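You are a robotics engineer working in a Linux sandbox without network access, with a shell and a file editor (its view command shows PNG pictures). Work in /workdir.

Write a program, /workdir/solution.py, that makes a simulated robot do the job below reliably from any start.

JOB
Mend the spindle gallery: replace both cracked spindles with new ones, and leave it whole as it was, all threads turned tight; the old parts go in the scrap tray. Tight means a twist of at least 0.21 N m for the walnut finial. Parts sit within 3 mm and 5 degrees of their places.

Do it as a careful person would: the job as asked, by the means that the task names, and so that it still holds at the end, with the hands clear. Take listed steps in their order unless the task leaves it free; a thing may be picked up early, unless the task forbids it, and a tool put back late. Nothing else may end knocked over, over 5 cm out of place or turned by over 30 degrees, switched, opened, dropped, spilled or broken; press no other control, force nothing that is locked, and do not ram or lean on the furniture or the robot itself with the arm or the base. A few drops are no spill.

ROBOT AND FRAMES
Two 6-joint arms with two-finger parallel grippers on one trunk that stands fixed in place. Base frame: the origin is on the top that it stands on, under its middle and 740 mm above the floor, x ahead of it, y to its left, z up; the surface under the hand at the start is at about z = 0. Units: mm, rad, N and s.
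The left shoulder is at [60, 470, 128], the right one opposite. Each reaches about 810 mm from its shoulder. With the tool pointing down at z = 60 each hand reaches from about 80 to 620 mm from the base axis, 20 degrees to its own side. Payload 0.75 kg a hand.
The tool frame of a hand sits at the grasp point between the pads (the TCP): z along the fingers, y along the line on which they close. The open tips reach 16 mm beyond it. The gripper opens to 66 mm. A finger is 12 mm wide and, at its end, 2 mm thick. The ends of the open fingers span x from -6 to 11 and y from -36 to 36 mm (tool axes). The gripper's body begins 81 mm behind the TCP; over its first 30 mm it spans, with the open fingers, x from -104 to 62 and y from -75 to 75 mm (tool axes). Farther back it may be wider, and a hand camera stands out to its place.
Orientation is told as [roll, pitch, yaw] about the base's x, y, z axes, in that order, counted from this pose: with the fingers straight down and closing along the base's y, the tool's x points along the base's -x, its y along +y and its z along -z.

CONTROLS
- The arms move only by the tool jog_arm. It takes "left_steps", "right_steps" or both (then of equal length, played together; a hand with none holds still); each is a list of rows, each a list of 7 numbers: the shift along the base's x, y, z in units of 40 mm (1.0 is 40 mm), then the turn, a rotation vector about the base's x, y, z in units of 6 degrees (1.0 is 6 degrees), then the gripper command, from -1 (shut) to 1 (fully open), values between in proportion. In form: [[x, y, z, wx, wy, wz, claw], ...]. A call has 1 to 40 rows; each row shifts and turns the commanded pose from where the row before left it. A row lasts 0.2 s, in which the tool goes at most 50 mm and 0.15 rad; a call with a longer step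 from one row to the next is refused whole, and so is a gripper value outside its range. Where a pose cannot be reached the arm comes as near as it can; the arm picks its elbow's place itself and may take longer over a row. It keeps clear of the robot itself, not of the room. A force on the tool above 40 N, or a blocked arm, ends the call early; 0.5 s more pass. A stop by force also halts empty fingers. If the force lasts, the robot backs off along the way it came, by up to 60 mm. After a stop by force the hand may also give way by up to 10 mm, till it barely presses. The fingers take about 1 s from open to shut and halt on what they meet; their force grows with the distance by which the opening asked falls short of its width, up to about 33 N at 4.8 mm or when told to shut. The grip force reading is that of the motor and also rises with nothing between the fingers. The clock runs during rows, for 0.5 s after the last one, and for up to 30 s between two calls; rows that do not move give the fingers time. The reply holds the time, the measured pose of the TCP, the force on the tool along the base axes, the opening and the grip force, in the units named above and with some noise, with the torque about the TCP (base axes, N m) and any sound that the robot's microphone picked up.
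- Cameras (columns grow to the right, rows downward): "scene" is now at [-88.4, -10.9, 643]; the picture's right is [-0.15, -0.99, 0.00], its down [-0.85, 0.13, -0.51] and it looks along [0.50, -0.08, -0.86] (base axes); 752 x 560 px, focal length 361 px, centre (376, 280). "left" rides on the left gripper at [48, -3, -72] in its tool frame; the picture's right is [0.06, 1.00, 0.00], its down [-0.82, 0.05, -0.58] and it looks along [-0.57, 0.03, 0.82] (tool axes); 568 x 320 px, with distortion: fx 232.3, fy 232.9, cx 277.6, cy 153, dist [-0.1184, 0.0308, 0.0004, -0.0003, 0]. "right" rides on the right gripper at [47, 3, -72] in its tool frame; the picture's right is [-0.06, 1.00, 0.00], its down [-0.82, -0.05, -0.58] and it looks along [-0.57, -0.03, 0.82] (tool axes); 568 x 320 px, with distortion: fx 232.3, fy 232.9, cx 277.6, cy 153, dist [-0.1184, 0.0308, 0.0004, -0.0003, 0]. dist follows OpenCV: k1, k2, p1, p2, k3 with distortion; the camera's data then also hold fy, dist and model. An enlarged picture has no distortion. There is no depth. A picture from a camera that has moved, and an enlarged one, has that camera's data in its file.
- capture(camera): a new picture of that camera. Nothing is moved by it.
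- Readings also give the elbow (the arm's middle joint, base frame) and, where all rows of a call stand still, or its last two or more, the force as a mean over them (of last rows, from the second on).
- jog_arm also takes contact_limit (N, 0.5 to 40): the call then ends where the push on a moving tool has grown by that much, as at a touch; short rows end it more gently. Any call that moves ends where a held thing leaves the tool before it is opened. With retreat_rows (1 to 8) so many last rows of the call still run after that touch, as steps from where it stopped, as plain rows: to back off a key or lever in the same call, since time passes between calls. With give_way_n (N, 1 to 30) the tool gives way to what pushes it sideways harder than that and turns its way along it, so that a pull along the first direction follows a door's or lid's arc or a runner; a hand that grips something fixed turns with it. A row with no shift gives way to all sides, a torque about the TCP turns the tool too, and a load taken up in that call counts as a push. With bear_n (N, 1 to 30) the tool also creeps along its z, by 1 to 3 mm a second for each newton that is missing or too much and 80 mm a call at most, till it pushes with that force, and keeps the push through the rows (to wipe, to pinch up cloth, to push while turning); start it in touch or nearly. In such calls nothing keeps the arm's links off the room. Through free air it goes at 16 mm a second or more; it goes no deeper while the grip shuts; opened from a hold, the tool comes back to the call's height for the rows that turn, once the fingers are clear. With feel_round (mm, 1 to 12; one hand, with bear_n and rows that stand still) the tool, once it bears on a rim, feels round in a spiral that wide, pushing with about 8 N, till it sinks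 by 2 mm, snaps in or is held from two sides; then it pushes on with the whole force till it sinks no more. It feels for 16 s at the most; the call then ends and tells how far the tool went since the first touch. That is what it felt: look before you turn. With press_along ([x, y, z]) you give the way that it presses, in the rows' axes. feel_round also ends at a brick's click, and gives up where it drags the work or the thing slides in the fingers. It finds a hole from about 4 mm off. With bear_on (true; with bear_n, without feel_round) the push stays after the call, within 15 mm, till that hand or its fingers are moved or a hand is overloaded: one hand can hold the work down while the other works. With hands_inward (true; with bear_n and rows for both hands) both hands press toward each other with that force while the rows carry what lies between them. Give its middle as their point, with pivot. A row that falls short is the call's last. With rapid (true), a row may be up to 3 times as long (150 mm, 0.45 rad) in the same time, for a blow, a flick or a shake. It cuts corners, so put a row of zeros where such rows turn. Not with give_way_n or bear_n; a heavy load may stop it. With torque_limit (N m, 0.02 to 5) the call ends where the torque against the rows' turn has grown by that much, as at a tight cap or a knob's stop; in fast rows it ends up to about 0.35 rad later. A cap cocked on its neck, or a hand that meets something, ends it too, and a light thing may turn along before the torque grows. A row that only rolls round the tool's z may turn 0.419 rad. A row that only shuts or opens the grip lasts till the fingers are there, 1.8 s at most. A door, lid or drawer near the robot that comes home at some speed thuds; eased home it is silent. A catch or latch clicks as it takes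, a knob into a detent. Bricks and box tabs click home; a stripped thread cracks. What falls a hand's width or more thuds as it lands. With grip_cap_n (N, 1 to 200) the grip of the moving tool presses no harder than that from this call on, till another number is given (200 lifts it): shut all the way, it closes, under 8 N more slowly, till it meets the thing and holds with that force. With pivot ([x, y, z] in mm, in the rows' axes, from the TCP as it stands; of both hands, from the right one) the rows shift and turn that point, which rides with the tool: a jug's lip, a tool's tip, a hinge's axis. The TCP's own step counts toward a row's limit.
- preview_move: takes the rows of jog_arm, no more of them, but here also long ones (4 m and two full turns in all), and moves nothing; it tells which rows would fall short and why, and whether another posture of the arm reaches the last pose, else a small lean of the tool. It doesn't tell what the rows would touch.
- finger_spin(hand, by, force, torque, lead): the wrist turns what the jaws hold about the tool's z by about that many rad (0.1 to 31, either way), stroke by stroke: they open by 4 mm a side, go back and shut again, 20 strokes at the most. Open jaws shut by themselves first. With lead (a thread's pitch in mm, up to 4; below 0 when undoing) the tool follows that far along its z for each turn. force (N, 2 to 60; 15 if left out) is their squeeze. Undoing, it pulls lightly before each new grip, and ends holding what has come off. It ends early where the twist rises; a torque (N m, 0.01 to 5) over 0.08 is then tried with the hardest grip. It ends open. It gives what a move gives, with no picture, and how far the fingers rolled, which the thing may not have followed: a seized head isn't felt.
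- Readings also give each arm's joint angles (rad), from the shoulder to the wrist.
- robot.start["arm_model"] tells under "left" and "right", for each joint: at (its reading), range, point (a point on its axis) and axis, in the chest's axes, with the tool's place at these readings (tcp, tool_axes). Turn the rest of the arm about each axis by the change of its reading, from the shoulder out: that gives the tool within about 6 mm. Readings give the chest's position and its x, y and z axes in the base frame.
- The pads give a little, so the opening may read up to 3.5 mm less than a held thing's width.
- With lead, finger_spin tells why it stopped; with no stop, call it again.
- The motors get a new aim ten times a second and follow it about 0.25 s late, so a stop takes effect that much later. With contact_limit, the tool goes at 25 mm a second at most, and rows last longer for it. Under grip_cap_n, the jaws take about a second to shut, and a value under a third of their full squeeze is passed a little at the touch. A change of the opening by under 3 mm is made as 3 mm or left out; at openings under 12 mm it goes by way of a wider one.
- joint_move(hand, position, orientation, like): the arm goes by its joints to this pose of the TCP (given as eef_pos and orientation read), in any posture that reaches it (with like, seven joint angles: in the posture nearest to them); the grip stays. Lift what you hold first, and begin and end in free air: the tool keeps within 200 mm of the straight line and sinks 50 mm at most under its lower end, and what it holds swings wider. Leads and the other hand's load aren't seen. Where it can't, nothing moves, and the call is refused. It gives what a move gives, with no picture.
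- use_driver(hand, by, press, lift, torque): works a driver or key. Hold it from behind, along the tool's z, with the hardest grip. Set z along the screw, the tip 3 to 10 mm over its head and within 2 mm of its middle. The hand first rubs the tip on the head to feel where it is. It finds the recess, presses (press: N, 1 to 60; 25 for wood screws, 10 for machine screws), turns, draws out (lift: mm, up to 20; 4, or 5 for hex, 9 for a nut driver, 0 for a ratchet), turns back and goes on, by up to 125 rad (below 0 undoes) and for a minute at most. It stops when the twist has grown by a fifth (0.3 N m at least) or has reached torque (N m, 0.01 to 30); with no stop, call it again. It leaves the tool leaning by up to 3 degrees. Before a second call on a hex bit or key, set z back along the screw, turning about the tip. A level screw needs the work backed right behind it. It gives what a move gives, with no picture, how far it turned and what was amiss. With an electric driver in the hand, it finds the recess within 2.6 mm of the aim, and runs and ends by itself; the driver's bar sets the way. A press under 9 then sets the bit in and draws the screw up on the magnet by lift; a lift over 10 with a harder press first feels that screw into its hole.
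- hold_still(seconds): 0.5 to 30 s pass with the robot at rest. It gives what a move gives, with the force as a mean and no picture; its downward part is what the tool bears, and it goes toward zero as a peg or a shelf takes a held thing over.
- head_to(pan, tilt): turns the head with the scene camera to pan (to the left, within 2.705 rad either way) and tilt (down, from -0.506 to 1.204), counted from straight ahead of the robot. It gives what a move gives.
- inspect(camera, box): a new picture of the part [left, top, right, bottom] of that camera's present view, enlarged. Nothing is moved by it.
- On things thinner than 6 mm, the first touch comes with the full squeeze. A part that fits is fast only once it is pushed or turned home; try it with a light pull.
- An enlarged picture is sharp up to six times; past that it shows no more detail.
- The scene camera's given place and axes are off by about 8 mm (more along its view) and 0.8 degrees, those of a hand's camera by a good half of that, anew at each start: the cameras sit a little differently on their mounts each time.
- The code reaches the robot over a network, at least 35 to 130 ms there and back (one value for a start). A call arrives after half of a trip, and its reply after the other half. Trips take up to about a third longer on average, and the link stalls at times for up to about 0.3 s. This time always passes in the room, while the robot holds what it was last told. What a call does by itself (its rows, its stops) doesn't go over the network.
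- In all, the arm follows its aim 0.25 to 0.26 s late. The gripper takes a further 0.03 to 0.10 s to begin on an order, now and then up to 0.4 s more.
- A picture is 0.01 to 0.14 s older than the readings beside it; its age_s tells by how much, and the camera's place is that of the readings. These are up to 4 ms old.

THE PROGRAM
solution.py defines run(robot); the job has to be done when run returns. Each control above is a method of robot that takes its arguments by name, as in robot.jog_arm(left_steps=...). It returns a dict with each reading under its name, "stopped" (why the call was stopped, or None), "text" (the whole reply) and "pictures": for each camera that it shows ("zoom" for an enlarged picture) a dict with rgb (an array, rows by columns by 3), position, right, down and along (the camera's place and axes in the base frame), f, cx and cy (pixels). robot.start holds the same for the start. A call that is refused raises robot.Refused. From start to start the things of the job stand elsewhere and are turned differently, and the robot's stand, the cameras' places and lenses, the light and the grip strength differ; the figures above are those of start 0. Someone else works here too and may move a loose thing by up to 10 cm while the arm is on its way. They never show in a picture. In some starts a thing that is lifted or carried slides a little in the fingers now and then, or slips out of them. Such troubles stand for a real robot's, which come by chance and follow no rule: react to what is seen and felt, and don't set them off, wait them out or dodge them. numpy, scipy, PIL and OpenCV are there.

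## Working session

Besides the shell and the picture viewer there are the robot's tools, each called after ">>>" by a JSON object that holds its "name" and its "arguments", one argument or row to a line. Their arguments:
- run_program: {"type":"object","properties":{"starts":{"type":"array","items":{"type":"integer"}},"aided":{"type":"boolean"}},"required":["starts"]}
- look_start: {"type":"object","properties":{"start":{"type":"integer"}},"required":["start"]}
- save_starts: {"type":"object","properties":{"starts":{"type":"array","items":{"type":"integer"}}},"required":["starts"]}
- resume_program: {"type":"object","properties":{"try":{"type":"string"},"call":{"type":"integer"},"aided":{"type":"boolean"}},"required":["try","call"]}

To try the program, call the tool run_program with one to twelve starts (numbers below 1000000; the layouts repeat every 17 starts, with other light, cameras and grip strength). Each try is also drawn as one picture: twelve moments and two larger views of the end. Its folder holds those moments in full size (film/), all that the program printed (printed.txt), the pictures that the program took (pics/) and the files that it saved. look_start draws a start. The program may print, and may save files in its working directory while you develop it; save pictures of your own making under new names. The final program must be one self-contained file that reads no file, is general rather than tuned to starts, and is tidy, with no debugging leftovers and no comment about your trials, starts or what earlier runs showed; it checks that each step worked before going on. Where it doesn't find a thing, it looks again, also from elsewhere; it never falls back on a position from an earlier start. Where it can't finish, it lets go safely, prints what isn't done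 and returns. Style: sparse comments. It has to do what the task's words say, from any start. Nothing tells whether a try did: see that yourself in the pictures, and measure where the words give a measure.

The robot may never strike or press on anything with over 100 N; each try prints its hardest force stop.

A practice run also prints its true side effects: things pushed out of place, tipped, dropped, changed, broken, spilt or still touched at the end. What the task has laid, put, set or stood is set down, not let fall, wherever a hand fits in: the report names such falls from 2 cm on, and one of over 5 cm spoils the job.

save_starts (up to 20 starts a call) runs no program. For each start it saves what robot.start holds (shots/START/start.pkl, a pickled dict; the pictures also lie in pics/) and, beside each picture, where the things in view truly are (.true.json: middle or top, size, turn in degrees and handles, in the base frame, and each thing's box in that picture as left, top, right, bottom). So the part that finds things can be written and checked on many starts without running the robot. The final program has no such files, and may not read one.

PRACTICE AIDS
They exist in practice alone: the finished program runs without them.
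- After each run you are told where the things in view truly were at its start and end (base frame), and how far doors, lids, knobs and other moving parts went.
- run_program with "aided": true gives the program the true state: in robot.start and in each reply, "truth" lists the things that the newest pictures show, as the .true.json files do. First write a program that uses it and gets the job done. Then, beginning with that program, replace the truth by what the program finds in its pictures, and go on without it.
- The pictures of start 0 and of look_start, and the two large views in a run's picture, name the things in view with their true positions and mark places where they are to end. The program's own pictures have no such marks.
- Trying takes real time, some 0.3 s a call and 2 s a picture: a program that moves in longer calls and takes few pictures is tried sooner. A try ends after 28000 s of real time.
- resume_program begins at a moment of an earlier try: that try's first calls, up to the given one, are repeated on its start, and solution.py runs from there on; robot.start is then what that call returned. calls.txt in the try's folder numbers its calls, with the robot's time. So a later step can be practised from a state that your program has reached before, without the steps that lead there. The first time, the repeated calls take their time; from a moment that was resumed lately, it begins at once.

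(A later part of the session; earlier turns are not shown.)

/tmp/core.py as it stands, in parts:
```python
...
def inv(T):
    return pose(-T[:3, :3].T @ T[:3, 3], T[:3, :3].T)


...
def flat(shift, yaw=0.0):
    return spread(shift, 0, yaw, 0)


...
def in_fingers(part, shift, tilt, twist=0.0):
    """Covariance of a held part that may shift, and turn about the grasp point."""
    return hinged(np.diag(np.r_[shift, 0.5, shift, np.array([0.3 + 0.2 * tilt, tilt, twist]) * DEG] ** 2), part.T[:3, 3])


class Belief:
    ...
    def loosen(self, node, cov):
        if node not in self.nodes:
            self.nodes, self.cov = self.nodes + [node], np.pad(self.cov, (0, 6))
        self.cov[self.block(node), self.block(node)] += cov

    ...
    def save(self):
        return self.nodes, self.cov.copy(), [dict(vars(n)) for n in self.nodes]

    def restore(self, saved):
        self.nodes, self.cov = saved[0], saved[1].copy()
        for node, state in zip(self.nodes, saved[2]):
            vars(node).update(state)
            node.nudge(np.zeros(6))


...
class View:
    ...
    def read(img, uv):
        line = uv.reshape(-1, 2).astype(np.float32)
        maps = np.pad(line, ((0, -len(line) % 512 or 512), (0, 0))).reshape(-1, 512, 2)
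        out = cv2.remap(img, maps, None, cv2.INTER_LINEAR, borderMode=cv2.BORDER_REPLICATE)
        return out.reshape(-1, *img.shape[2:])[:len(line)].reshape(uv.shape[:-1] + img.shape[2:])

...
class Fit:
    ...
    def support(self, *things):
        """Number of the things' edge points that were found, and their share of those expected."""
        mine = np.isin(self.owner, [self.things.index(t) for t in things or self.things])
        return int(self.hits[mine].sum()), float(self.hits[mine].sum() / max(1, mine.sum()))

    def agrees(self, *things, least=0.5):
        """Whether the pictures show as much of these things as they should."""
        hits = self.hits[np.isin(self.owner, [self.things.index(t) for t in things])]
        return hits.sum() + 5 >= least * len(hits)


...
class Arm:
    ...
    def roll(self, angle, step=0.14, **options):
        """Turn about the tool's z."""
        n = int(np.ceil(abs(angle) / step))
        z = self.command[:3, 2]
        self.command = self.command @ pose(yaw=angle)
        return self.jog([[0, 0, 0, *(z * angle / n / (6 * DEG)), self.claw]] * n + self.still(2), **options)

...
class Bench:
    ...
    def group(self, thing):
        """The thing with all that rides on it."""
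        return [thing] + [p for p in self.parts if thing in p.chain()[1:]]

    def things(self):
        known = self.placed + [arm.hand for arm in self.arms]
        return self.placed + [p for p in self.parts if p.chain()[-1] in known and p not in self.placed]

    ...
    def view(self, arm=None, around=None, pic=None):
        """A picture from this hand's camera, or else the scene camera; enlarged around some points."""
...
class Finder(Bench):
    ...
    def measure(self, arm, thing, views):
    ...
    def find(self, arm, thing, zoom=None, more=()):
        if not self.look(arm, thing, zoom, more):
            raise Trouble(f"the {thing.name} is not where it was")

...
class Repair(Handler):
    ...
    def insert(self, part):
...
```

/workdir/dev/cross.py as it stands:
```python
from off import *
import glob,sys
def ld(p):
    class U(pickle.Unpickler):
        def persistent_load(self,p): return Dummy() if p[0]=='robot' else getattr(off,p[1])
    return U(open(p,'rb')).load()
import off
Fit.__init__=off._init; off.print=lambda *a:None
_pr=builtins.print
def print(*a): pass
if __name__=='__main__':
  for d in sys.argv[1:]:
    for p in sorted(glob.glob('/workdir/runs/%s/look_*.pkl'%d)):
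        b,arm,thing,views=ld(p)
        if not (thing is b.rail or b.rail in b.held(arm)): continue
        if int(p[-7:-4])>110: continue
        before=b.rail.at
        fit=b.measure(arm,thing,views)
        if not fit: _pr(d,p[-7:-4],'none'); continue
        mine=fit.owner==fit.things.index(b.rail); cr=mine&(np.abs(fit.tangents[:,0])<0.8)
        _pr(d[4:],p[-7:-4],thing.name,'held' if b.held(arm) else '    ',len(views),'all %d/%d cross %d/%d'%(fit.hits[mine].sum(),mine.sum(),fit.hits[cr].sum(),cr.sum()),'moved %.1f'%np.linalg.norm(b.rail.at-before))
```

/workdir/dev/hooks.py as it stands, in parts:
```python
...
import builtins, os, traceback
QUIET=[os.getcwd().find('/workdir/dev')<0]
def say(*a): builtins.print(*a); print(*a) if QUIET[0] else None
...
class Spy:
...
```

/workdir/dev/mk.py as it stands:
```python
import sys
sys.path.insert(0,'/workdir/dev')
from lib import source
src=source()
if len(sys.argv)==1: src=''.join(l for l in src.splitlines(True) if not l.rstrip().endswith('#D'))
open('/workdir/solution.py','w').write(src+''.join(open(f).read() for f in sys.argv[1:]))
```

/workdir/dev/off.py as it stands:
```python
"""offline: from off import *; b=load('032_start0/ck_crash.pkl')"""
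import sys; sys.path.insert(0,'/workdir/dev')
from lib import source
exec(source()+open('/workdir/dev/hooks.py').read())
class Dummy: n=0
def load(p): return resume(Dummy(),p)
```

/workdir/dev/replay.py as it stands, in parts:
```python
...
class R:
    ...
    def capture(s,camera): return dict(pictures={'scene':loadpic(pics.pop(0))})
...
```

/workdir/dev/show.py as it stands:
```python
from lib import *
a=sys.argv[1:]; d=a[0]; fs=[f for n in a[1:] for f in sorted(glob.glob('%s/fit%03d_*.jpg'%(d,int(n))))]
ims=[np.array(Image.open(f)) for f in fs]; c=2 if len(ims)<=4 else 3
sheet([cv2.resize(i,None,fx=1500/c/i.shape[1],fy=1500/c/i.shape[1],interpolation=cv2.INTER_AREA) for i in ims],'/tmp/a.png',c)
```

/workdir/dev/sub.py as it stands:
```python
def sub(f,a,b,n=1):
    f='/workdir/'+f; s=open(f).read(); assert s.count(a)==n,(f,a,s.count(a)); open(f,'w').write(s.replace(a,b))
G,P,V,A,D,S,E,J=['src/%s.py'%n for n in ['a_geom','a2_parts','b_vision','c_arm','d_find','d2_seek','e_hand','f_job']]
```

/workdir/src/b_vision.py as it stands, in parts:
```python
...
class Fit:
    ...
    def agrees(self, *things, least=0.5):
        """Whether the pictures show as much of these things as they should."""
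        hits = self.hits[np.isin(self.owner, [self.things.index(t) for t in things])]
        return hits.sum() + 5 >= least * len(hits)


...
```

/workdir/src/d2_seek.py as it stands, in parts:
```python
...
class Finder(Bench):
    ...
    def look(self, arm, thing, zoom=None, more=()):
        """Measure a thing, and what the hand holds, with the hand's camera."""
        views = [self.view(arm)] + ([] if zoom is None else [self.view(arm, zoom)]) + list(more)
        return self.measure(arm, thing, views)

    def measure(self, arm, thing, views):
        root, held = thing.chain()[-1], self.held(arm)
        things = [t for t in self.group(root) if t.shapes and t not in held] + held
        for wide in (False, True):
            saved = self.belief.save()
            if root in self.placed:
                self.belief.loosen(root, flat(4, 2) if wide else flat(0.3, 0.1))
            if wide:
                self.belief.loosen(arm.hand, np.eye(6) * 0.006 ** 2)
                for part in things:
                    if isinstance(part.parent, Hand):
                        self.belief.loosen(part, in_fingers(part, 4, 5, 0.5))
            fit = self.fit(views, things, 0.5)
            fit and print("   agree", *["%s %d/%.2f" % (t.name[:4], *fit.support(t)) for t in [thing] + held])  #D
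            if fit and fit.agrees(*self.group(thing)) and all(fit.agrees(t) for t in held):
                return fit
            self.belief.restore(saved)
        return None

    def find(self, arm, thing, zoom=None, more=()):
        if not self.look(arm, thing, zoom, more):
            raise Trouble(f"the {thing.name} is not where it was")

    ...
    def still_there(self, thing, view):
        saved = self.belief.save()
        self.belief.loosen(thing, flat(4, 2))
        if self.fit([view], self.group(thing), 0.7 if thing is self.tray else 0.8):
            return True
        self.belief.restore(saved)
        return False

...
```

View /tmp/a.png

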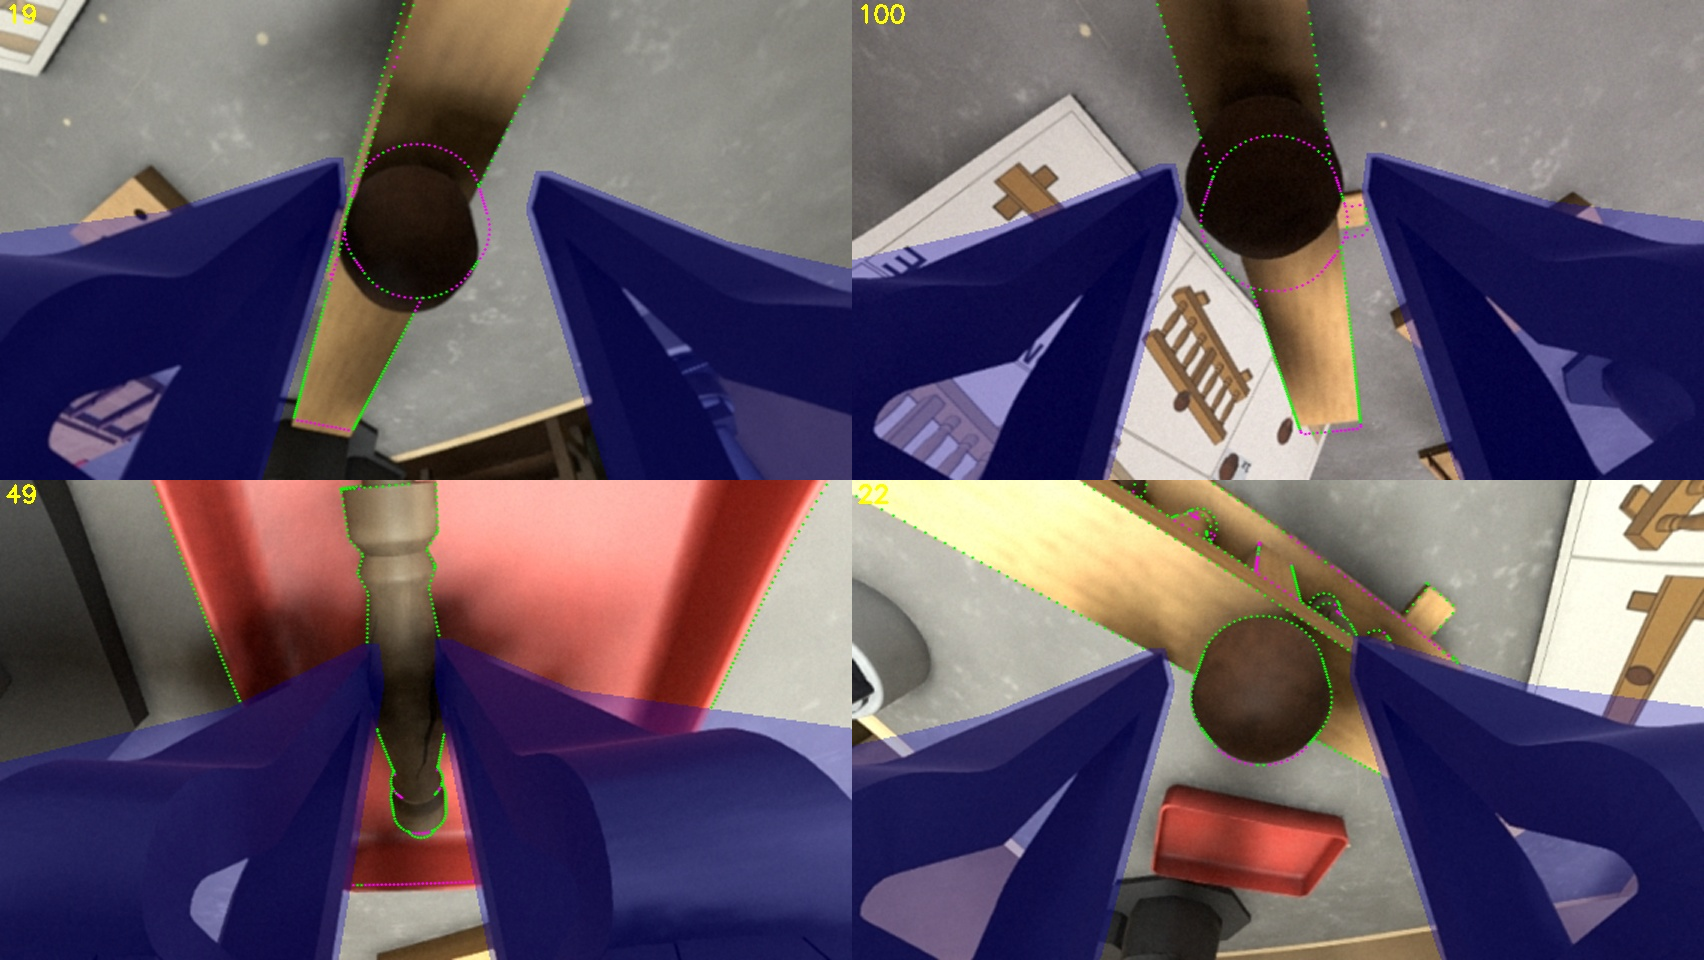

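```bash
cd /workdir && cp -r src src_v6 && cat > /tmp/e.py <<'E'
import sys; sys.path.insert(0,'/workdir/dev')
from sub import *
sub(V,'''        """Whether the pictures show as much of these things as they should."""
        hits = self.hits[np.isin(self.owner, [self.things.index(t) for t in things])]
        return hits.sum() + 5 >= least * len(hits)
''','''        """Whether the pictures show as much of these things as they should: in all, and of the edges that run each way."""
        mine = np.isin(self.owner, [self.things.index(t) for t in things])
        hits, ways = self.hits[mine], np.abs(self.tangents[mine]).argmax(1)
        return hits.sum() + 5 >= least * len(hits) and all(
            hits[ways == k].sum() + 2 >= (least - 0.15) * (ways == k).sum() for k in range(3))
''')
sub(S,'''        views = [self.view(arm)] + ([] if zoom is None else [self.view(arm, zoom)]) + list(more)
        return self.measure(arm, thing, views)
''','''        views = [self.view(arm)] + ([] if zoom is None else [self.view(arm, zoom)]) + list(more)
        return self.measure(arm, thing, views)
''')
old=open(S).read(); a=old.index("        for wide in (False, True):"); b=old.index("    def find(self, arm")
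sub(S,old[a:b],'''        start, best, most = self.belief.save(), None, 0
        for slack in (0, 4, 9):
            if root in self.placed:
                self.belief.loosen(root, flat(0.3 + slack, 0.1 + slack / 2))
            if slack:
                self.belief.loosen(arm.hand, np.eye(6) * 0.006 ** 2)
                for part in things:
                    if isinstance(part.parent, Hand):
                        self.belief.loosen(part, in_fingers(part, slack, 1.2 * slack, 0.5))
            fit = self.fit(views, things, 0.5)
            fit and print("   agree", slack, *["%s %d/%.2f" % (t.name[:4], *fit.support(t)) for t in [thing] + held])  #D
            if fit and fit.agrees(*self.group(thing)) and all(map(fit.agrees, held)) and fit.hits.sum() > 1.08 * most:
                best, most = self.belief.save(), fit.hits.sum()
                self.last = slack, fit  #D
                if fit.agrees(*self.group(thing), least=0.75):
                    break
            self.belief.restore(start)
        self.belief.restore(best or start)
        return best is not None

''')
sub(S,'''        if self.fit([view], self.group(thing), 0.7 if thing is self.tray else 0.8):
            return True''','''        fit = self.fit([view], self.group(thing), 0.7 if thing is self.tray else 0.8)
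        if fit and fit.agrees(*fit.things):
            return True''')
E
python3 /tmp/e.py && cd dev && cat > cross3.py <<'E'
from cross import *
from cross import _pr
import time
n=0
for d in sys.argv[1:]:
    for p in sorted(glob.glob('/workdir/runs/%s/look_*.pkl'%d)):
        if int(p[-7:-4])>(130 if d[-2:] not in('17','18') else 88): continue
        b,arm,thing,views=ld(p); log=[]
        off.print=lambda *a: log.append(' '.join(map(str,a[1:])))
        before=inv(arm.hand.T)@thing.world; ok=b.measure(arm,thing,views); after=inv(arm.hand.T)@thing.world; n+=1
        if not ok or len(log)>1 or b.last[0]: _pr(d[-4:],p[-7:-4],'FAIL' if not ok else 'took %d'%b.last[0],'%.1f'%np.linalg.norm(after[:3,3]-before[:3,3]),log)
_pr(n,'looks')
E
(OMP_NUM_THREADS=1 python3 cross3.py 054_start3002 054_start3013 054_start3014 054_start3018 >/tmp/o1 & OMP_NUM_THREADS=1 python3 cross3.py 054_start3015 054_start3016 054_start3012 054_start3017 >/tmp/o2; wait); cat /tmp/o1 /tmp/o2
```

```text
3002 015 took 9 6.1 ['0 fini 30/0.64', '4 fini 30/0.64', '9 fini 44/0.94']
3002 059 took 4 1.9 ['0 scra 110/1.00 spin 175/0.94', '4 scra 109/1.00 spin 175/0.95']
3002 061 took 4 5.9 ['0 spin 8/0.40', '4 spin 15/0.79']
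3002 100 took 4 10.7 ['0 fini 47/0.48', '4 fini 100/0.98']
3002 101 took 4 9.9 ['0 fini 25/0.25', '4 fini 101/0.99']
3014 019 took 4 9.7 ['0 fini 48/0.49', '4 fini 95/0.99']
3014 020 took 4 5.8 ['0 fini 52/0.53', '4 fini 90/0.95']
3014 050 took 0 3.1 ['0 spin 52/0.70', '4 spin 54/0.73', '9 spin 54/0.73']
3014 058 took 4 0.8 ['0 scra 115/1.00 spin 200/0.92', '4 scra 108/0.92 spin 204/0.92']
3014 060 took 0 3.4 ['0 spin 59/0.79', '4 spin 60/0.80', '9 spin 58/0.77']
3018 048 took 4 1.9 ['0 scra 90/0.88 spin 193/0.92', '4 scra 93/0.91 spin 193/0.92', '9 scra 95/0.93 spin 193/0.92']
3018 049 took 4 7.3 ['0 scra 86/0.74 spin 196/0.93', '4 scra 115/0.99 spin 195/0.93']
3018 051 took 0 3.0 ['0 spin 56/0.67', '4 spin 57/0.69', '9 spin 55/0.66']
3018 060 took 0 0.4 ['0 scra 110/1.00 spin 169/0.91', '4 scra 110/0.99 spin 171/0.91', '9 scra 109/0.98 spin 170/0.92']
3018 084 FAIL 0.0 ['4 hand 214/0.89', '9 hand 214/0.87']
3018 086 FAIL 0.0 ['0 hand 205/0.86', '4 hand 203/0.86', '9 hand 197/0.85']
3018 087 FAIL 0.0 ['0 hand 198/0.84', '4 hand 198/0.84', '9 hand 197/0.84']
3018 088 FAIL 0.0 ['0 gall 85/0.84 hand 176/0.84', '4 gall 88/0.87 hand 175/0.83', '9 gall 88/0.87 hand 177/0.83']
343 looks
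3015 063 took 4 1.7 ['0 gall 417/0.80 spin 156/0.33', '4 gall 421/0.81 spin 363/0.77']
3015 066 took 4 0.2 ['0 gall 295/0.85 spin 93/0.25', '4 gall 318/0.85 spin 253/0.76']
3015 068 took 4 0.2 ['0 gall 323/0.87 spin 242/0.59', '4 gall 333/0.88 spin 315/0.77']
3015 073 took 4 0.3 ['0 gall 328/0.83 spin 201/0.46', '4 gall 328/0.83 spin 321/0.74']
3015 078 took 0 2.6 ['0 spin 51/0.67', '4 spin 48/0.63', '9 spin 48/0.63']
3012 057 took 0 1.2 ['0 spin 48/0.67', '4 spin 51/0.71', '9 spin 51/0.71']
3012 090 FAIL 0.0 ['4 gall 4/0.50 fini 53/0.96', '9 gall 8/0.62 fini 52/0.96']
3017 058 FAIL 0.0 ['0 scra 113/1.00 spin 204/0.95', '4 scra 112/0.99 spin 204/0.95', '9 scra 111/0.98 spin 206/0.96']
3017 079 FAIL 0.0 ['4 hand 143/0.84', '9 hand 138/0.83']
3017 081 FAIL 0.0 ['0 hand 202/0.84', '4 hand 202/0.84', '9 hand 203/0.84']
3017 082 FAIL 0.0 ['0 gall 80/0.78 hand 176/0.81', '4 gall 80/0.78 hand 176/0.81', '9 gall 80/0.78 hand 177/0.82']
3017 083 FAIL 0.0 ['0 gall 370/0.85 hand 366/0.75', '4 gall 371/0.85 hand 367/0.75', '9 gall 371/0.85 hand 365/0.74']
3017 084 FAIL 0.0 ['0 gall 367/0.85 hand 345/0.74', '4 gall 367/0.85 hand 352/0.75', '9 gall 367/0.85 hand 355/0.75']
3017 085 FAIL 0.0 ['0 gall 374/0.87 hand 364/0.74', '4 gall 375/0.87 hand 368/0.75', '9 gall 376/0.87 hand 372/0.76']
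3017 086 FAIL 0.0 ['0 gall 376/0.86 hand 364/0.74', '4 gall 376/0.86 hand 365/0.74', '9 gall 376/0.86 hand 366/0.74']
3017 087 FAIL 0.0 ['0 gall 372/0.86 hand 354/0.75', '4 gall 372/0.86 hand 364/0.76', '9 gall 372/0.86 hand 365/0.76']
3017 088 FAIL 0.0 ['0 gall 369/0.86 hand 364/0.75', '4 gall 369/0.86 hand 366/0.75', '9 gall 368/0.86 hand 375/0.77']
360 looks
```

```bash
cd /workdir && sed -n '/STEP scrap 220/,/STEP take_spare/p' runs/054_start3017/log.txt | cut -c1-160; sed -n '/STEP start_thread/,$p' runs/054_start3012/log.txt | grep -v "^  File\|^    \|agree\|CHECK" | cut -c1-220 | head -90; python3 dev/show.py runs/054_start3017 57 58 59 60
```

```text
STEP scrap 220
CHECKPOINT 220_scrap call 220
  fit 57 ['right'] scrap t 96/1.00 spindle 289/0.96 z 2.0
   agree scra 96/1.00 spin 206/0.96
  fit 58 ['right'] scrap t 113/1.00 spindle 237/0.73 z 1.3
   agree scra 113/1.00 spin 203/0.94
   down [23.08 -0.83 15.89]
  fit 59 ['right'] scrap t 115/1.00 spindle 215/0.94 z 1.3
   agree scra 115/1.00
STEP take_spare 229
STEP start_thread 319
  fit 85 ['left '] finial 52/0.96 gallery 29/0.85 handrai 55/0.98 spindle 0/0.00 z 1.3
   held finial 0.7 [ 0.35 -0.01 22.69]
  fit 86 ['left '] finial 53/0.98 gallery 17/1.00 handrai 76/0.99 spindle 0/0.00 z 0.9
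  fit 87 ['left '] finial 52/1.00 gallery 17/1.00 handrai 75/0.99 spindle 0/0.00 z 0.4
  fit 88 ['left '] finial 51/0.98 gallery 17/1.00 handrai 80/1.00 spindle 0/0.00 z 0.6
 #342 jog_arm {'torque_limit': 0.2} [282.2  64.1 171.9] F[-2.3  1.5  5.8] M[0.23 0.22 0.02] w31.3 g33 t771 | None | []
  fit 89 ['left '] finial 51/0.98 gallery 0/0.00 handrai 84/0.98 spindle 0/0.00 z 0.3
   lower finial 10.0 0 [-0.28 -0.37 12.39] [-3.1  -1.18  9.41] tilt 1.6
 #344 jog_arm {'torque_limit': 0.3} [284.   64.3 168.8] F[-0.3  2.2  1.8] M[ 0.   -0.09 -0.28] w31.6 g33 t777 | None | []
  fit 90 ['left '] finial 32/0.60 gallery 0/0.00 handrai 5/0.06 spindle 0/0.00 z 0.4
  fit 91 ['left '] finial 54/0.98 gallery 3/0.75 handrai 16/0.20 spindle 0/0.00 z 1.7
start_thread: the gallery is not where it was
TROUBLE 348 start_thread the gallery is not where it was
Traceback (most recent call last):
<run_path>.Trouble: the gallery is not where it was

STEP take_stock 348
  fit 92 ['scene'] gallery 52/0.42 handrai 33/0.27 spindle 115/0.53 z 2.6
  fit 93 ['scene'] gallery 119/0.96 handrai 113/0.97 spindle 191/0.87 z 3.7
  fit 94 ['scene'] gallery 119/0.96 handrai 113/0.97 spindle 192/0.88 z 0.0
   located gallery [282.95  64.43   0.  ] [281.55  65.33   0.  ] -62 -76
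  fit 95 ['scene'] holder 152/0.99 z 0.4
  fit 96 ['scene'] scrap t 108/0.98 spindle 134/0.96 z 0.2
  fit 97 ['scene'] leaflet 233/0.92 z 0.8
  fit 98 ['left ', 'scenez'] finial 105/0.97 z 1.4
   held finial 1.1 [ 0.86 -0.12 22.34]
STEP start_thread 353
  fit 99 ['left '] finial 48/0.91 gallery 22/0.85 handrai 68/0.89 spindle 0/0.00 z 1.4
   held finial 1.4 [ 1.08 -0.22 22.87]
  fit 100 ['left '] finial 49/0.92 gallery 0/0.00 handrai 118/0.96 spindle 0/0.00 z 0.5
 #364 jog_arm {'torque_limit': 0.2} [283.5  64.4 166.9] F[-4.   8.  -1.8] M[-0.37  0.    0.05] w31.3 g33 t833 | None | []
  fit 101 ['left '] finial 48/0.89 gallery 21/1.00 handrai 90/0.97 spindle 0/0.00 z 1.4
   lower finial 10.0 0 [ 0.16 -0.26 12.6 ] [-0.75 -0.    4.82] tilt 1.1
STEP screw_down 365
  fit 102 ['left '] finial 89/0.97 gallery 12/1.00 handrai 136/0.99 spindle 0/0.00 z 2.9
   miss [-3.5  -4.88 -1.59] [0.55 0.08 0.43]
  fit 103 ['left '] finial 92/1.00 gallery 9/1.00 handrai 132/1.00 spindle 0/0.00 z 0.6
   miss [ 0.42 -0.11  0.38] [ 0.42 -0.11  0.38]
 #374 jog_arm {'torque_limit': 0.13} [287.   68.6 168. ] F[-0.1 -2.3  6.4] M[0.12 0.02 0.07] w31.6 g33 t853 | None | []
   stroke 5.18 [285.51  68.94   0.  ] -75.8 [0.12 0.02 0.07] 2.85
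  fit 104 ['left '] finial 92/1.00 gallery 9/1.00 handrai 132/0.99 spindle 0/0.00 z 0.3
   miss [-0.   -0.49  0.38] [-0.   -0.49  0.38]
 #381 jog_arm {'torque_limit': 0.13} [287.2  68.4 167. ] F[ 1.8 -1.9  4.5] M[-0.03  0.24  0.06] w31.6 g33 t869 | None | []
   stroke 4.04 [285.34  68.92   0.  ] -75.8 [-0.03  0.24  0.06] 2.84
  fit 105 ['left '] finial 92/1.00 gallery 9/1.00 handrai 138/1.00 spindle 0/0.00 z 0.4
   miss [-0.56 -0.38 -0.08] [-0.67 -0.09 -0.17]
 #390 jog_arm {'torque_limit': 0.13} [286.7  69.4 165.2] F[-2.6  5.1  0.6] M[-0.23 -0.11 -0.01] w32.0 g33 t889 | None | []
   stroke 2.88 [285.46  69.04   0.  ] -75.8 [-0.23 -0.11 -0.01] 2.84
  fit 106 ['left '] finial 92/1.00 gallery 9/1.00 handrai 136/0.97 spindle 0/0.00 z 0.6
   miss [-0.41  0.12 -0.17] [-0.41  0.12 -0.17]
 #397 jog_arm {'torque_limit': 0.13} [286.5  70.6 164.3] F[ 1.7 -2.8  7.2] M[0.15 0.   0.05] w32.0 g33 t906 | None | []
   stroke 1.72 [285.42  69.44   0.  ] -76.2 [0.15 0.   0.05] 2.84
  fit 107 ['left '] finial 92/1.00 gallery 9/1.00 handrai 140/0.99 spindle 0/0.00 z 1.0
   miss [-0.46  0.42 -0.57] [-0.64  0.37 -1.38]
 #406 jog_arm {'torque_limit': 0.13} [284.5  71.7 162.3] F[ 0.7 -3.5  6.2] M[-0.05 -0.2   0.03] w32.0 g33 t929 | None | []
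 #407 jog_arm {'torque_limit': 0.13} [284.9  72.7 161.3] F[-0.8  0.3  3.9] M[ 0.13 -0.09  0.08] w32.0 g33 t934 | None | []
   stroke 0.59 [285.25  70.42   0.  ] -76.3 [ 0.13 -0.09  0.08] 2.85
  fit 108 ['left '] finial 96/0.99 gallery 8/0.89 handrai 137/0.95 spindle 0/0.00 z 1.7
   miss [-0.95  1.41 -2.78] [0.37 0.58 0.9 ]
  fit 109 ['left '] finial 92/0.99 gallery 8/0.89 handrai 139/0.97 spindle 0/0.00 z 0.4
   miss [0.39 0.45 0.98] [0.39 0.45 0.98]
 #416 jog_arm {'torque_limit': 0.13} [284.5  72.2 163.3] F[-2.1  3.9  0.3] M[-0.27 -0.09 -0.21] w32.0 g33 t957 | stopped in row 38 (left hand): the torque grew by the amount asked; the commanded pose is now the measured 
   stroke -0.18 [284.32  71.82   0.  ] -76.5 [-0.27 -0.09 -0.21] 0.89
  fit 110 ['left '] finial 90/0.98 gallery 9/0.82 handrai 147/1.00 spindle 0/0.00 z 0.8
   miss [-1.78  1.5   0.65] [ 0.28  0.3  -0.52]
  fit 111 ['left '] finial 91/0.98 gallery 6/1.00 handrai 147/1.00 spindle 0/0.00 z 0.3
   miss [ 0.17  0.19 -0.56] [ 0.17  0.19 -0.56]
   twist 0.01 [0.24 0.26 0.19] 31.6
   twist 0.06 [0.23 0.05 0.21] 31.6
   twist 0.09 [-0.28  0.05  0.26] 31.3
   twist 0.13 [-0.3   0.04  0.3 ] 31.3
   twist 0.17 [-0.26  0.03  0.31] 31.3
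   twist 0.21 [-0.08  0.07  0.35] 31.3
   twist 0.25 [0.26 0.11 0.44] 31.6
STEP check_result 437
  fit 112 ['scenez'] finial 102/0.98 gallery 370/0.97 handrai 398/1.00 spindle 632/0.95 z 0.8
```

View /tmp/a.png

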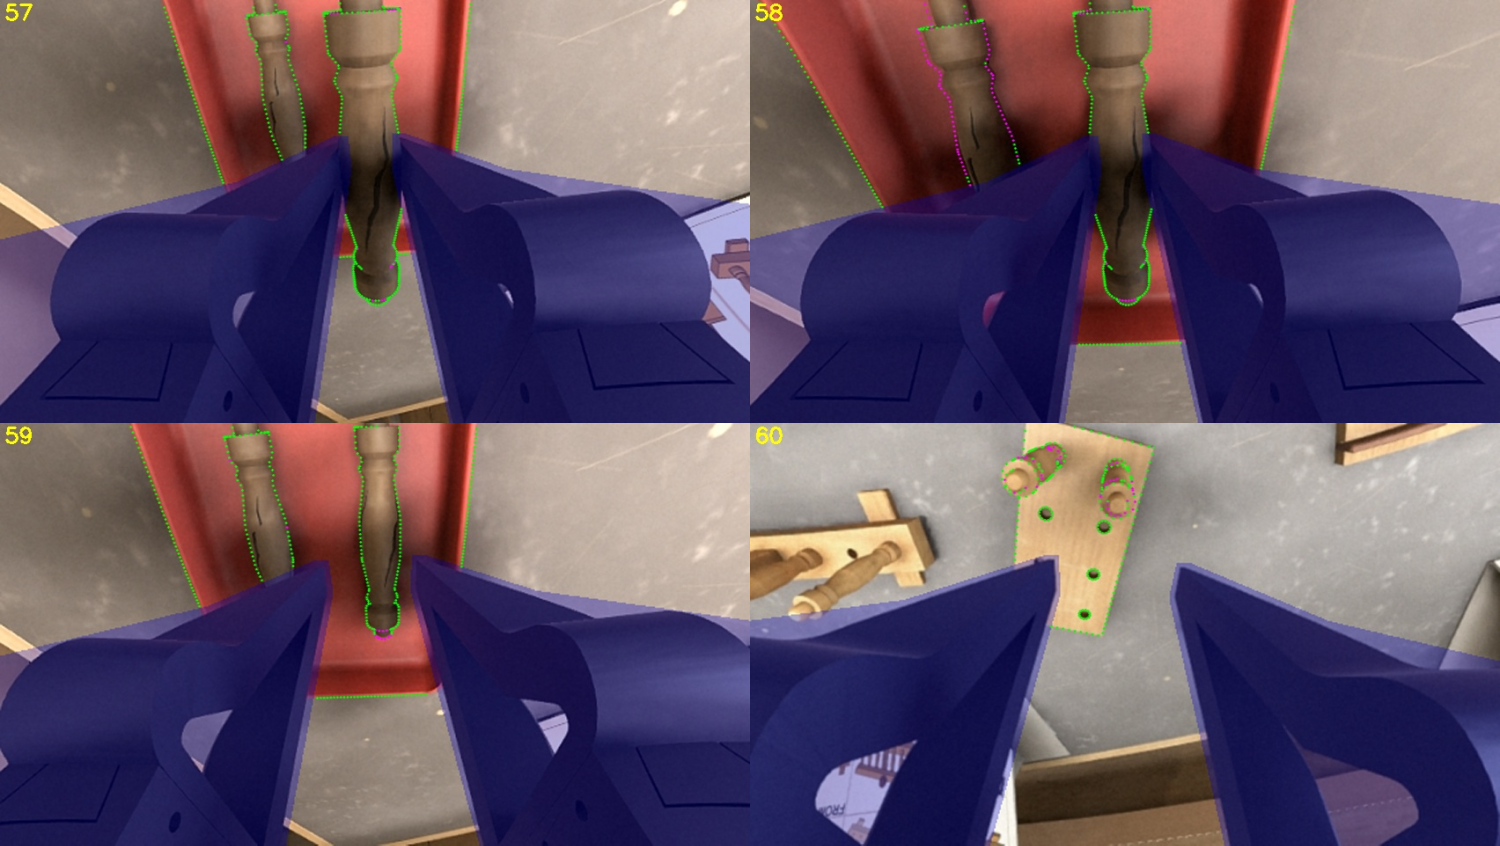

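```bash
cd /workdir && python3 dev/show.py runs/054_start3012 88 89 90 100; sed -n '335,350p' runs/054_start3012/calls.txt | cut -c1-250; ls runs/054_start3012 | grep -v "^fit\|^look\|^ck"; cat runs/054_start3012/printed.txt | tail
```

```text
335 754.9 s jog_arm
336 755.0 s capture
337 757.4 s jog_arm
338 759.2 s jog_arm
339 759.3 s capture
340 762.5 s jog_arm
341 764.3 s jog_arm
342 771.1 s jog_arm
343 771.2 s capture
344 777.1 s jog_arm
345 779.1 s jog_arm
346 781.4 s jog_arm
347 783.2 s jog_arm
348 783.3 s capture
349 789.4 s jog_arm
350 796.4 s jog_arm
calls.txt
film
film.png
log.txt
pics
printed.txt
solution.py
TROUBLE 348 start_thread the gallery is not where it was
```

View /tmp/a.png

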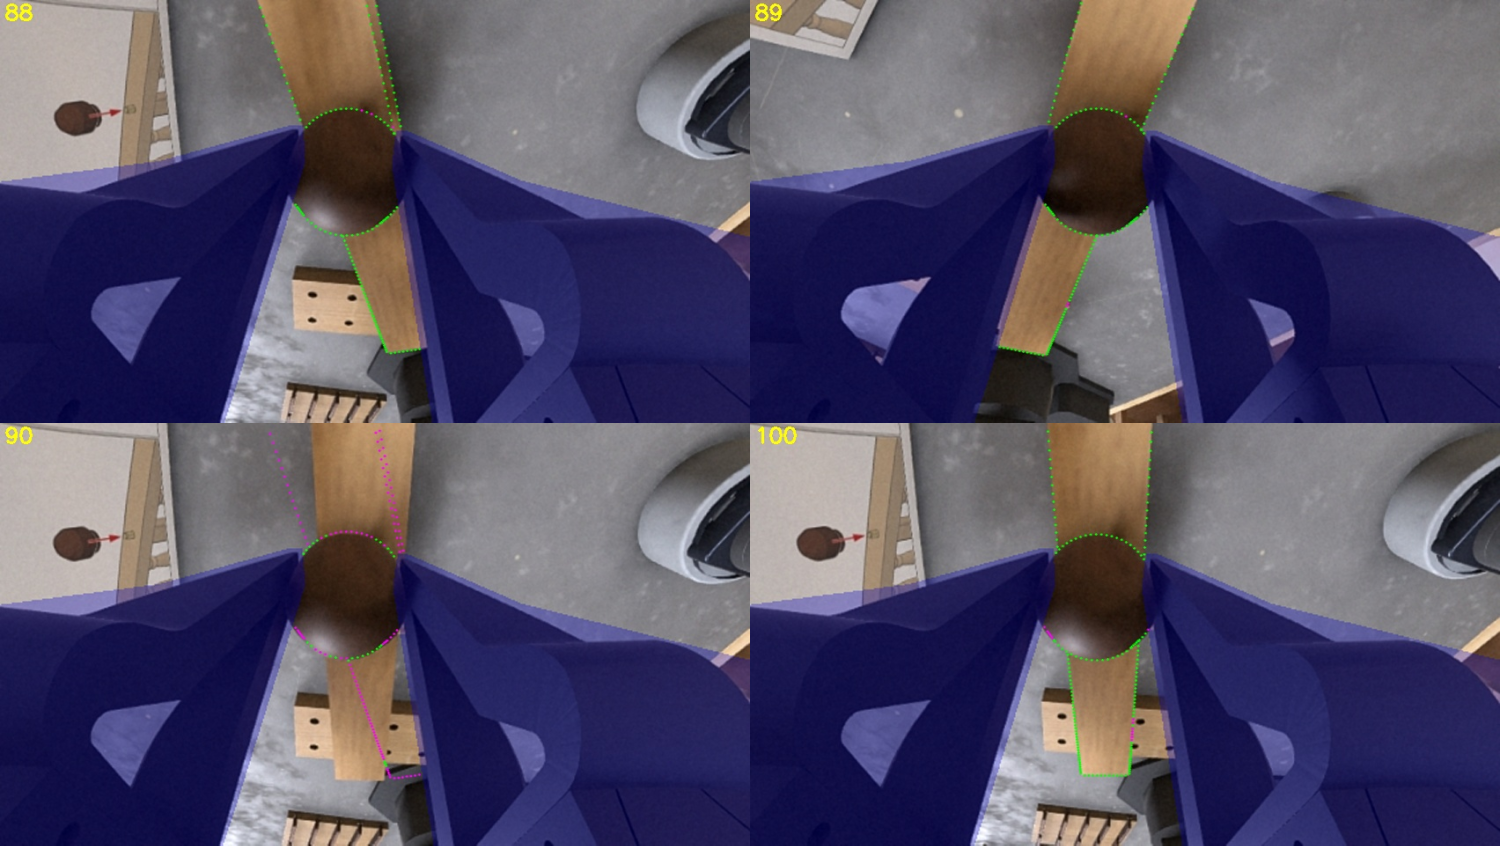

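```bash
cd /workdir && cat > dev/t_unthread.py <<'E'
def run(robot):
    import pickle
    robot=Spy(robot)
    class U(pickle.Unpickler):
        def persistent_load(self,p): return robot if p[0]=='robot' else globals()[p[1]]
    b,arm,thing,views=U(open('/workdir/runs/054_start3012/look_089.pkl','rb')).load()
    QUIET[0]=False
    def tr():
        robot.capture(camera='scene')
        for t in robot.truth:
            if 'centre' in t and any(n in t['name'] for n in('base','finial')): print('  ',t['name'][:12],t['centre'],t['yaw'],t['tilt'],end='')
        print(' | tw %.2f'%arm.twist,arm.hand.at,arm.torque,arm.force)
    tr()
    for k in range(10):
        arm.roll(-0.57,0.3,torque_limit=0.3); tr()
E
python3 dev/mk.py dev/hooks.py dev/t_unthread.py
```

```text
(no output)
```

>>> {"name": "resume_program", "arguments": {
  "try": "054_start3012",
  "call": 343,
  "aided": true
}}

```text
start 3012: the program crashed; ended at 771 s after 1 calls; force stops 0; side effects: gallery finial is still touched; picture: runs/055_start3012/film.png
truly, at the start (base frame, mm): oak rail base middle [284.0, 63.0, 77.0], turned -62.0 degrees; oak spindle middle [226.0, 174.0, 78.0], turned -62.0 degrees; oak spindle middle [134.0, 346.0, 70.0], turned -82.0 degrees; oak spindle middle [265.0, 100.0, 78.0], turned -62.0 degrees; oak spindle middle [140.0, 296.0, 70.0], turned -82.0 degrees; oak spindle middle [323.0, -12.0, 78.0], turned -62.0 degrees; oak spindle middle [343.0, -49.0, 78.0], turned -62.0 degrees; oak handrail middle [284.0, 63.0, 135.0], turned -62.0 degrees; walnut finial middle [284.0, 63.0, 161.0], turned -62.0 degrees; cracked spindle middle [245.0, 137.0, 78.0], turned -62.0 degrees; cracked spindle middle [304.0, 26.0, 78.0], turned -62.0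 degrees; scrap tray top [228.0, -263.0, 4.0], turned -112.0 degrees; spindle holder middle [206.0, 330.0, 11.0], turned -82.0 degrees; scrap tray middle [228.0, -263.0, 15.0], turned -112.0 degrees; leaflet middle [525.0, -5.0, 133.0], turned -88.0 degrees; walnut brace middle [271.0, 625.0, 18.0], turned -90.0 degrees
truly, at the end (base frame, mm): oak rail base middle [282.0, 67.0, 77.0], turned -62.0 degrees; oak spindle middle [223.0, 179.0, 78.0], turned -62.0 degrees; oak spindle middle [302.0, 30.0, 78.0], turned 33.0 degrees; oak spindle middle [262.0, 104.0, 78.0], turned -62.0 degrees; oak spindle middle [243.0, 141.0, 78.0], turned -78.0 degrees; oak spindle middle [321.0, -7.0, 78.0], turned -62.0 degrees; oak spindle middle [341.0, -44.0, 78.0], turned -62.0 degrees; oak handrail middle [282.0, 67.0, 135.0], turned -62.0 degrees; walnut finial middle [279.0, 66.0, 171.0], turned 146.0 degrees; cracked spindle middle [236.0, -244.0, 13.0], turned -112.0 degrees; cracked spindle middle [221.0, -282.0, 13.0], turned -112.0 degrees; scrap tray top [228.0, -263.0, 4.0], turned -112.0 degrees; leaflet middle [525.0, -5.0, 133.0], turned -88.0 degrees; spindle holder middle [206.0, 330.0, 11.0], turned -82.0 degrees; scrap tray middle [228.0, -263.0, 15.0], turned -112.0 degrees
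Traceback (most recent call last):
  File "solution.py", line 2444, in run
    tr()
    ~~^^
  File "solution.py", line 2442, in tr
    if 'centre' in t and any(n in t['name'] for n in('base','finial')): print('  ',t['name'][:12],t['centre'],t['yaw'],t['tilt'],end='')
                                                                        ~~~~~^^^^^^^^^^^^^^^^^^^^^^^^^^^^^^^^^^^^^^^^^^^^^^^^^^^^^^^^^^^
TypeError: print() got an unexpected keyword argument 'end'
```

```bash
cd /workdir && sed -i "s/if 'centre' in t and any(n in t\['name'\] for n in('base','finial')): print(/if 'centre' in t and any(n in t['name'] for n in('base','finial')): builtins.print(/" dev/t_unthread.py && sed -i "s/robot.capture(camera='scene')/robot.capture(camera='left')/" dev/t_unthread.py && python3 dev/mk.py dev/hooks.py dev/t_unthread.py
```

```text
(no output)
```

>>> {"name": "resume_program", "arguments": {
  "try": "054_start3012",
  "call": 343,
  "aided": true
}}

```text
start 3012: the program ran to its end; ended at 787 s after 21 calls; force stops 0; side effects: gallery finial is still touched; picture: runs/056_start3012/film.png
truly, at the start (base frame, mm): oak rail base middle [284.0, 63.0, 77.0], turned -62.0 degrees; oak spindle middle [226.0, 174.0, 78.0], turned -62.0 degrees; oak spindle middle [134.0, 346.0, 70.0], turned -82.0 degrees; oak spindle middle [265.0, 100.0, 78.0], turned -62.0 degrees; oak spindle middle [140.0, 296.0, 70.0], turned -82.0 degrees; oak spindle middle [323.0, -12.0, 78.0], turned -62.0 degrees; oak spindle middle [343.0, -49.0, 78.0], turned -62.0 degrees; oak handrail middle [284.0, 63.0, 135.0], turned -62.0 degrees; walnut finial middle [284.0, 63.0, 161.0], turned -62.0 degrees; cracked spindle middle [245.0, 137.0, 78.0], turned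 -62.0 degrees; cracked spindle middle [304.0, 26.0, 78.0], turned -62.0 degrees; scrap tray top [228.0, -263.0, 4.0], turned -112.0 degrees; spindle holder middle [206.0, 330.0, 11.0], turned -82.0 degrees; scrap tray middle [228.0, -263.0, 15.0], turned -112.0 degrees; leaflet middle [525.0, -5.0, 133.0], turned -88.0 degrees; walnut brace middle [271.0, 625.0, 18.0], turned -90.0 degrees
truly, at the end (base frame, mm): oak rail base middle [281.0, 67.0, 77.0], turned 159.0 degrees; oak spindle middle [399.0, 23.0, 78.0], turned 159.0 degrees; oak spindle middle [241.0, 82.0, 78.0], turned -105.0 degrees; oak spindle middle [320.0, 53.0, 78.0], turned 159.0 degrees; oak spindle middle [359.0, 38.0, 78.0], turned 144.0 degrees; oak spindle middle [202.0, 97.0, 78.0], turned 159.0 degrees; oak spindle middle [163.0, 111.0, 78.0], turned 159.0 degrees; oak handrail middle [281.0, 67.0, 135.0], turned 159.0 degrees; walnut finial middle [281.0, 67.0, 168.0], turned 108.0 degrees; cracked spindle middle [236.0, -244.0, 13.0], turned -112.0 degrees; cracked spindle middle [221.0, -282.0, 13.0], turned -112.0 degrees; scrap tray top [228.0, -263.0, 4.0], turned -112.0 degrees; leaflet middle [528.0, -5.0, 133.0], turned -89.0 degrees; spindle holder middle [206.0, 330.0, 11.0], turned -82.0 degrees; scrap tray middle [228.0, -263.0, 15.0], turned -112.0 degrees
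mit': 0.3} [284.5  64.3 171.7] F[ 1.8 -0.3  6.2] M[0.24 0.12 0.02] w31.3 g32 t774 | None | []
   oak rail bas [282.0, 67.0, 77.0] -62.0 0   walnut finia [282.0, 67.0, 171.0] -149.0 3 | tw 1.72 [282.58  63.82 175.43] [0.24 0.12 0.02] [-0.12  0.95  4.04]
 #6 jog_arm {'torque_limit': 0.3} [284.8  64.6 170.4] F[0.1 1.9 1.9] M[ 0.01  0.08 -0.01] w31.3 g33 t776 | None | []
   oak rail bas [282.0, 66.0, 77.0] -62.0 0   walnut finia [282.0, 67.0, 169.0] -116.0 3 | tw 1.14 [282.89  64.11 174.13] [ 0.01  0.08 -0.01] [0.24 1.14 2.04]
 #8 jog_arm {'torque_limit': 0.3} [284.3  64.4 169.5] F[ 2.8 -3.9  8.4] M[ 0.28  0.19 -0.36] w31.3 g33 t778 | None | []
   oak rail bas [281.0, 66.0, 77.0] -34.0 0   walnut finia [281.0, 66.0, 168.0] -86.0 0 | tw 0.60 [282.38  63.91 173.21] [ 0.28  0.19 -0.36] [ 2.84 -4.3   8.04]
 #10 jog_arm {'torque_limit': 0.3} [283.9  64.2 169.2] F[ 3.2 -4.7  8.7] M[ 0.37  0.01 -0.29] w31.6 g33 t780 | None | []
   oak rail bas [281.0, 66.0, 77.0] -2.0 0   walnut finia [281.0, 66.0, 168.0] -54.0 0 | tw 0.02 [281.98  63.74 172.85] [ 0.37  0.01 -0.29] [ 0.9  -1.67  5.15]
 #12 jog_arm {'torque_limit': 0.3} [284.5  64.9 169.1] F[-0.9  5.   0.1] M[ 0.14 -0.1  -0.3 ] w31.6 g33 t781 | None | []
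   oak rail bas [282.0, 66.0, 77.0] 30.0 0   walnut finia [282.0, 66.0, 168.0] -22.0 0 | tw -0.55 [282.56  64.42 172.75] [ 0.14 -0.1  -0.3 ] [-1.21  3.35  0.43]
 #14 jog_arm {'torque_limit': 0.3} [284.8  65.5 168.8] F[-2.9  6.8  0.8] M[ 0.1  -0.1  -0.35] w31.6 g33 t783 | None | []
   oak rail bas [282.0, 68.0, 77.0] 62.0 0   walnut finia [282.0, 68.0, 168.0] 10.0 0 | tw -1.11 [282.85  65.   172.48] [ 0.1  -0.1  -0.35] [-1.61  4.44  1.15]
 #16 jog_arm {'torque_limit': 0.3} [284.5  65.2 168.8] F[-2.   6.6 -0.4] M[ 0.01 -0.13 -0.35] w31.6 g33 t784 | None | []
   oak rail bas [282.0, 68.0, 77.0] 94.0 0   walnut finia [282.0, 68.0, 168.0] 43.0 0 | tw -1.68 [282.56  64.69 172.49] [ 0.01 -0.13 -0.35] [-0.96  2.96  1.77]
 #18 jog_arm {'torque_limit': 0.3} [284.3  64.8 168.8] F[-0.4  1.9  3. ] M[ 0.07 -0.16 -0.38] w31.6 g33 t786 | None | []
   oak rail bas [281.0, 67.0, 77.0] 127.0 0   walnut finia [281.0, 67.0, 168.0] 75.0 0 | tw -2.25 [282.37  64.3  172.5 ] [ 0.07 -0.16 -0.38] [-0.98  1.82  1.76]
 #20 jog_arm {'torque_limit': 0.3} [284.2  64.7 168.7] F[-0.8  2.5  2.3] M[ 0.12 -0.17 -0.38] w31.6 g32 t787 | None | []
   oak rail bas [281.0, 67.0, 77.0] 159.0 0   walnut finia [281.0, 67.0, 168.0] 108.0 0 | tw -2.82 [282.28  64.19 172.43] [ 0.12 -0.17 -0.38] [-1.13  2.55  0.73]
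```

```bash
cd /workdir && grep -h "lower finial" runs/04[289]_*/log.txt runs/05[34]_*/log.txt | awk '{print}' | cut -c1-100; grep -h "lower handrail" runs/04[289]_*/log.txt runs/053_*/log.txt runs/054_start30{02,12,13,14,15,16}/log.txt | awk '{print $3,$4}' | sort | uniq -c;  grep -h "lower spindle" runs/04[289]_*/log.txt runs/05[34]_*/log.txt | awk '{print $3,$4}' | sort | uniq -c
```

```text
   lower finial 10.0 0 [ 0.01  0.16 13.17] [ 0.04 -1.71  4.31] tilt 1.5
   lower finial 10.0 0 [ 0.32 -0.13 12.13] [-0.43 -1.22  5.56] tilt 0.6
   lower finial 10.0 0 [-0.14 -0.18 14.37] [-1.29  1.32  5.57] tilt 1.8
   lower finial 10.0 0 [ 0.22 -0.16 13.19] [-0.65  0.52  5.15] tilt 0.7
   lower finial 10.0 0 [ 0.08  0.16 12.66] [-0.04 -1.25  5.16] tilt 1.0
   lower finial 10.0 0 [-0.55  0.18 12.39] [-1.11 -0.1   5.69] tilt 1.6
   lower finial 10.0 0 [ 0.12  0.07 12.19] [-0.52  0.    5.38] tilt 0.3
   lower finial 10.0 0 [-0.05 -0.17 12.09] [-1.2   0.09  5.18] tilt 2.0
   lower finial 10.0 0 [-0.24 -0.08 11.72] [-0.04 -0.67  6.57] tilt 1.1
   lower finial 10.0 0 [-0.16  0.2  12.05] [-1.33  0.02  4.84] tilt 1.5
   lower finial 10.0 0 [ 0.21  0.26 11.33] [-0.82  1.26  5.25] tilt 0.8
   lower finial 10.0 0 [-0.35  0.16 12.85] [ 0.73 -1.36  5.12] tilt 1.7
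   lower finial 10.0 0 [ 0.36 -0.68 12.22] [ 0.43 -0.62  5.56] tilt 1.1
   lower finial 10.0 0 [-0.43  0.17 11.92] [-0.81  0.6   4.83] tilt 1.1
   lower finial 10.0 0 [ 0.06  0.31 12.64] [-1.82  2.62  5.15] tilt 1.7
   lower finial 10.0 0 [ 0.16  0.06 13.02] [-0.79  0.03  8.38] tilt 1.4
   lower finial 10.0 0 [-0.12  0.04 12.95] [-0.27 -0.12  5.47] tilt 0.3
   lower finial 10.0 0 [-0.15 -0.11 12.23] [ 0.17 -0.51  4.72] tilt 0.8
   lower finial 10.0 0 [-0.   -0.37 12.61] [-1.24  1.37  4.41] tilt 1.3
   lower finial 10.0 0 [ 0.04 -0.48 12.06] [ 0.19 -0.84  4.75] tilt 0.8
   lower finial 10.0 0 [-0.05  0.41 12.27] [-0.57  0.73  5.47] tilt 0.7
   lower finial 10.0 0 [ 0.15  0.34 13.02] [-0.44  0.26  5.35] tilt 0.7
   lower finial 10.0 0 [ 0.21  0.17 11.84] [ 0.09 -0.58  5.5 ] tilt 0.3
   lower finial 10.0 0 [-0.27  0.44 11.27] [ 0.2  -1.54  4.28] tilt 0.5
   lower finial 10.0 0 [ 0.2  -0.04 13.48] [-0.63  0.29  5.08] tilt 1.2
   lower finial 10.0 0 [-0.2   0.05 11.87] [-1.11  1.47  5.83] tilt 1.3
   lower finial 10.0 0 [ 0.16 -0.44 12.5 ] [-0.78 -0.08  4.64] tilt 1.0
   lower finial 10.0 0 [-0.14  0.56 11.1 ] [ 0.24 -0.47  5.41] tilt 0.6
   lower finial 10.0 0 [ 0.05 -0.15 12.04] [ 0.5  -0.9   4.75] tilt 0.8
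   lower finial 10.0 0 [ 0.07 -0.09 11.33] [ 0.03 -1.41  4.21] tilt 1.0
   lower finial 10.0 0 [-0.04 -0.3  12.1 ] [-0.05 -1.67  4.85] tilt 0.6
   lower finial 10.0 0 [-0.32  0.21 12.72] [-0.09 -1.13  5.1 ] tilt 0.5
   lower finial 10.0 0 [-0.28 -0.37 12.39] [-3.1  -1.18  9.41] tilt 1.6
   lower finial 10.0 0 [ 0.16 -0.26 12.6 ] [-0.75 -0.    4.82] tilt 1.1
   lower finial 10.0 0 [-0.05 -0.07 12.47] [-0.84  0.64  6.41] tilt 1.1
   lower finial 10.0 0 [-0.18  0.45 12.87] [-0.41 -0.1   5.24] tilt 0.3
   lower finial 10.0 0 [-0.34 -0.41 12.01] [ 0.58 -1.72  5.37] tilt 1.0
   lower finial 10.0 0 [ 0.25 -0.03 12.02] [-0.64  0.43  5.2 ] tilt 0.3
     40 10.0 0
      2 10.0 1
     40 28.0 0
      1 28.0 1
     86 10.0 0
      9 10.0 1
      3 10.0 2
```

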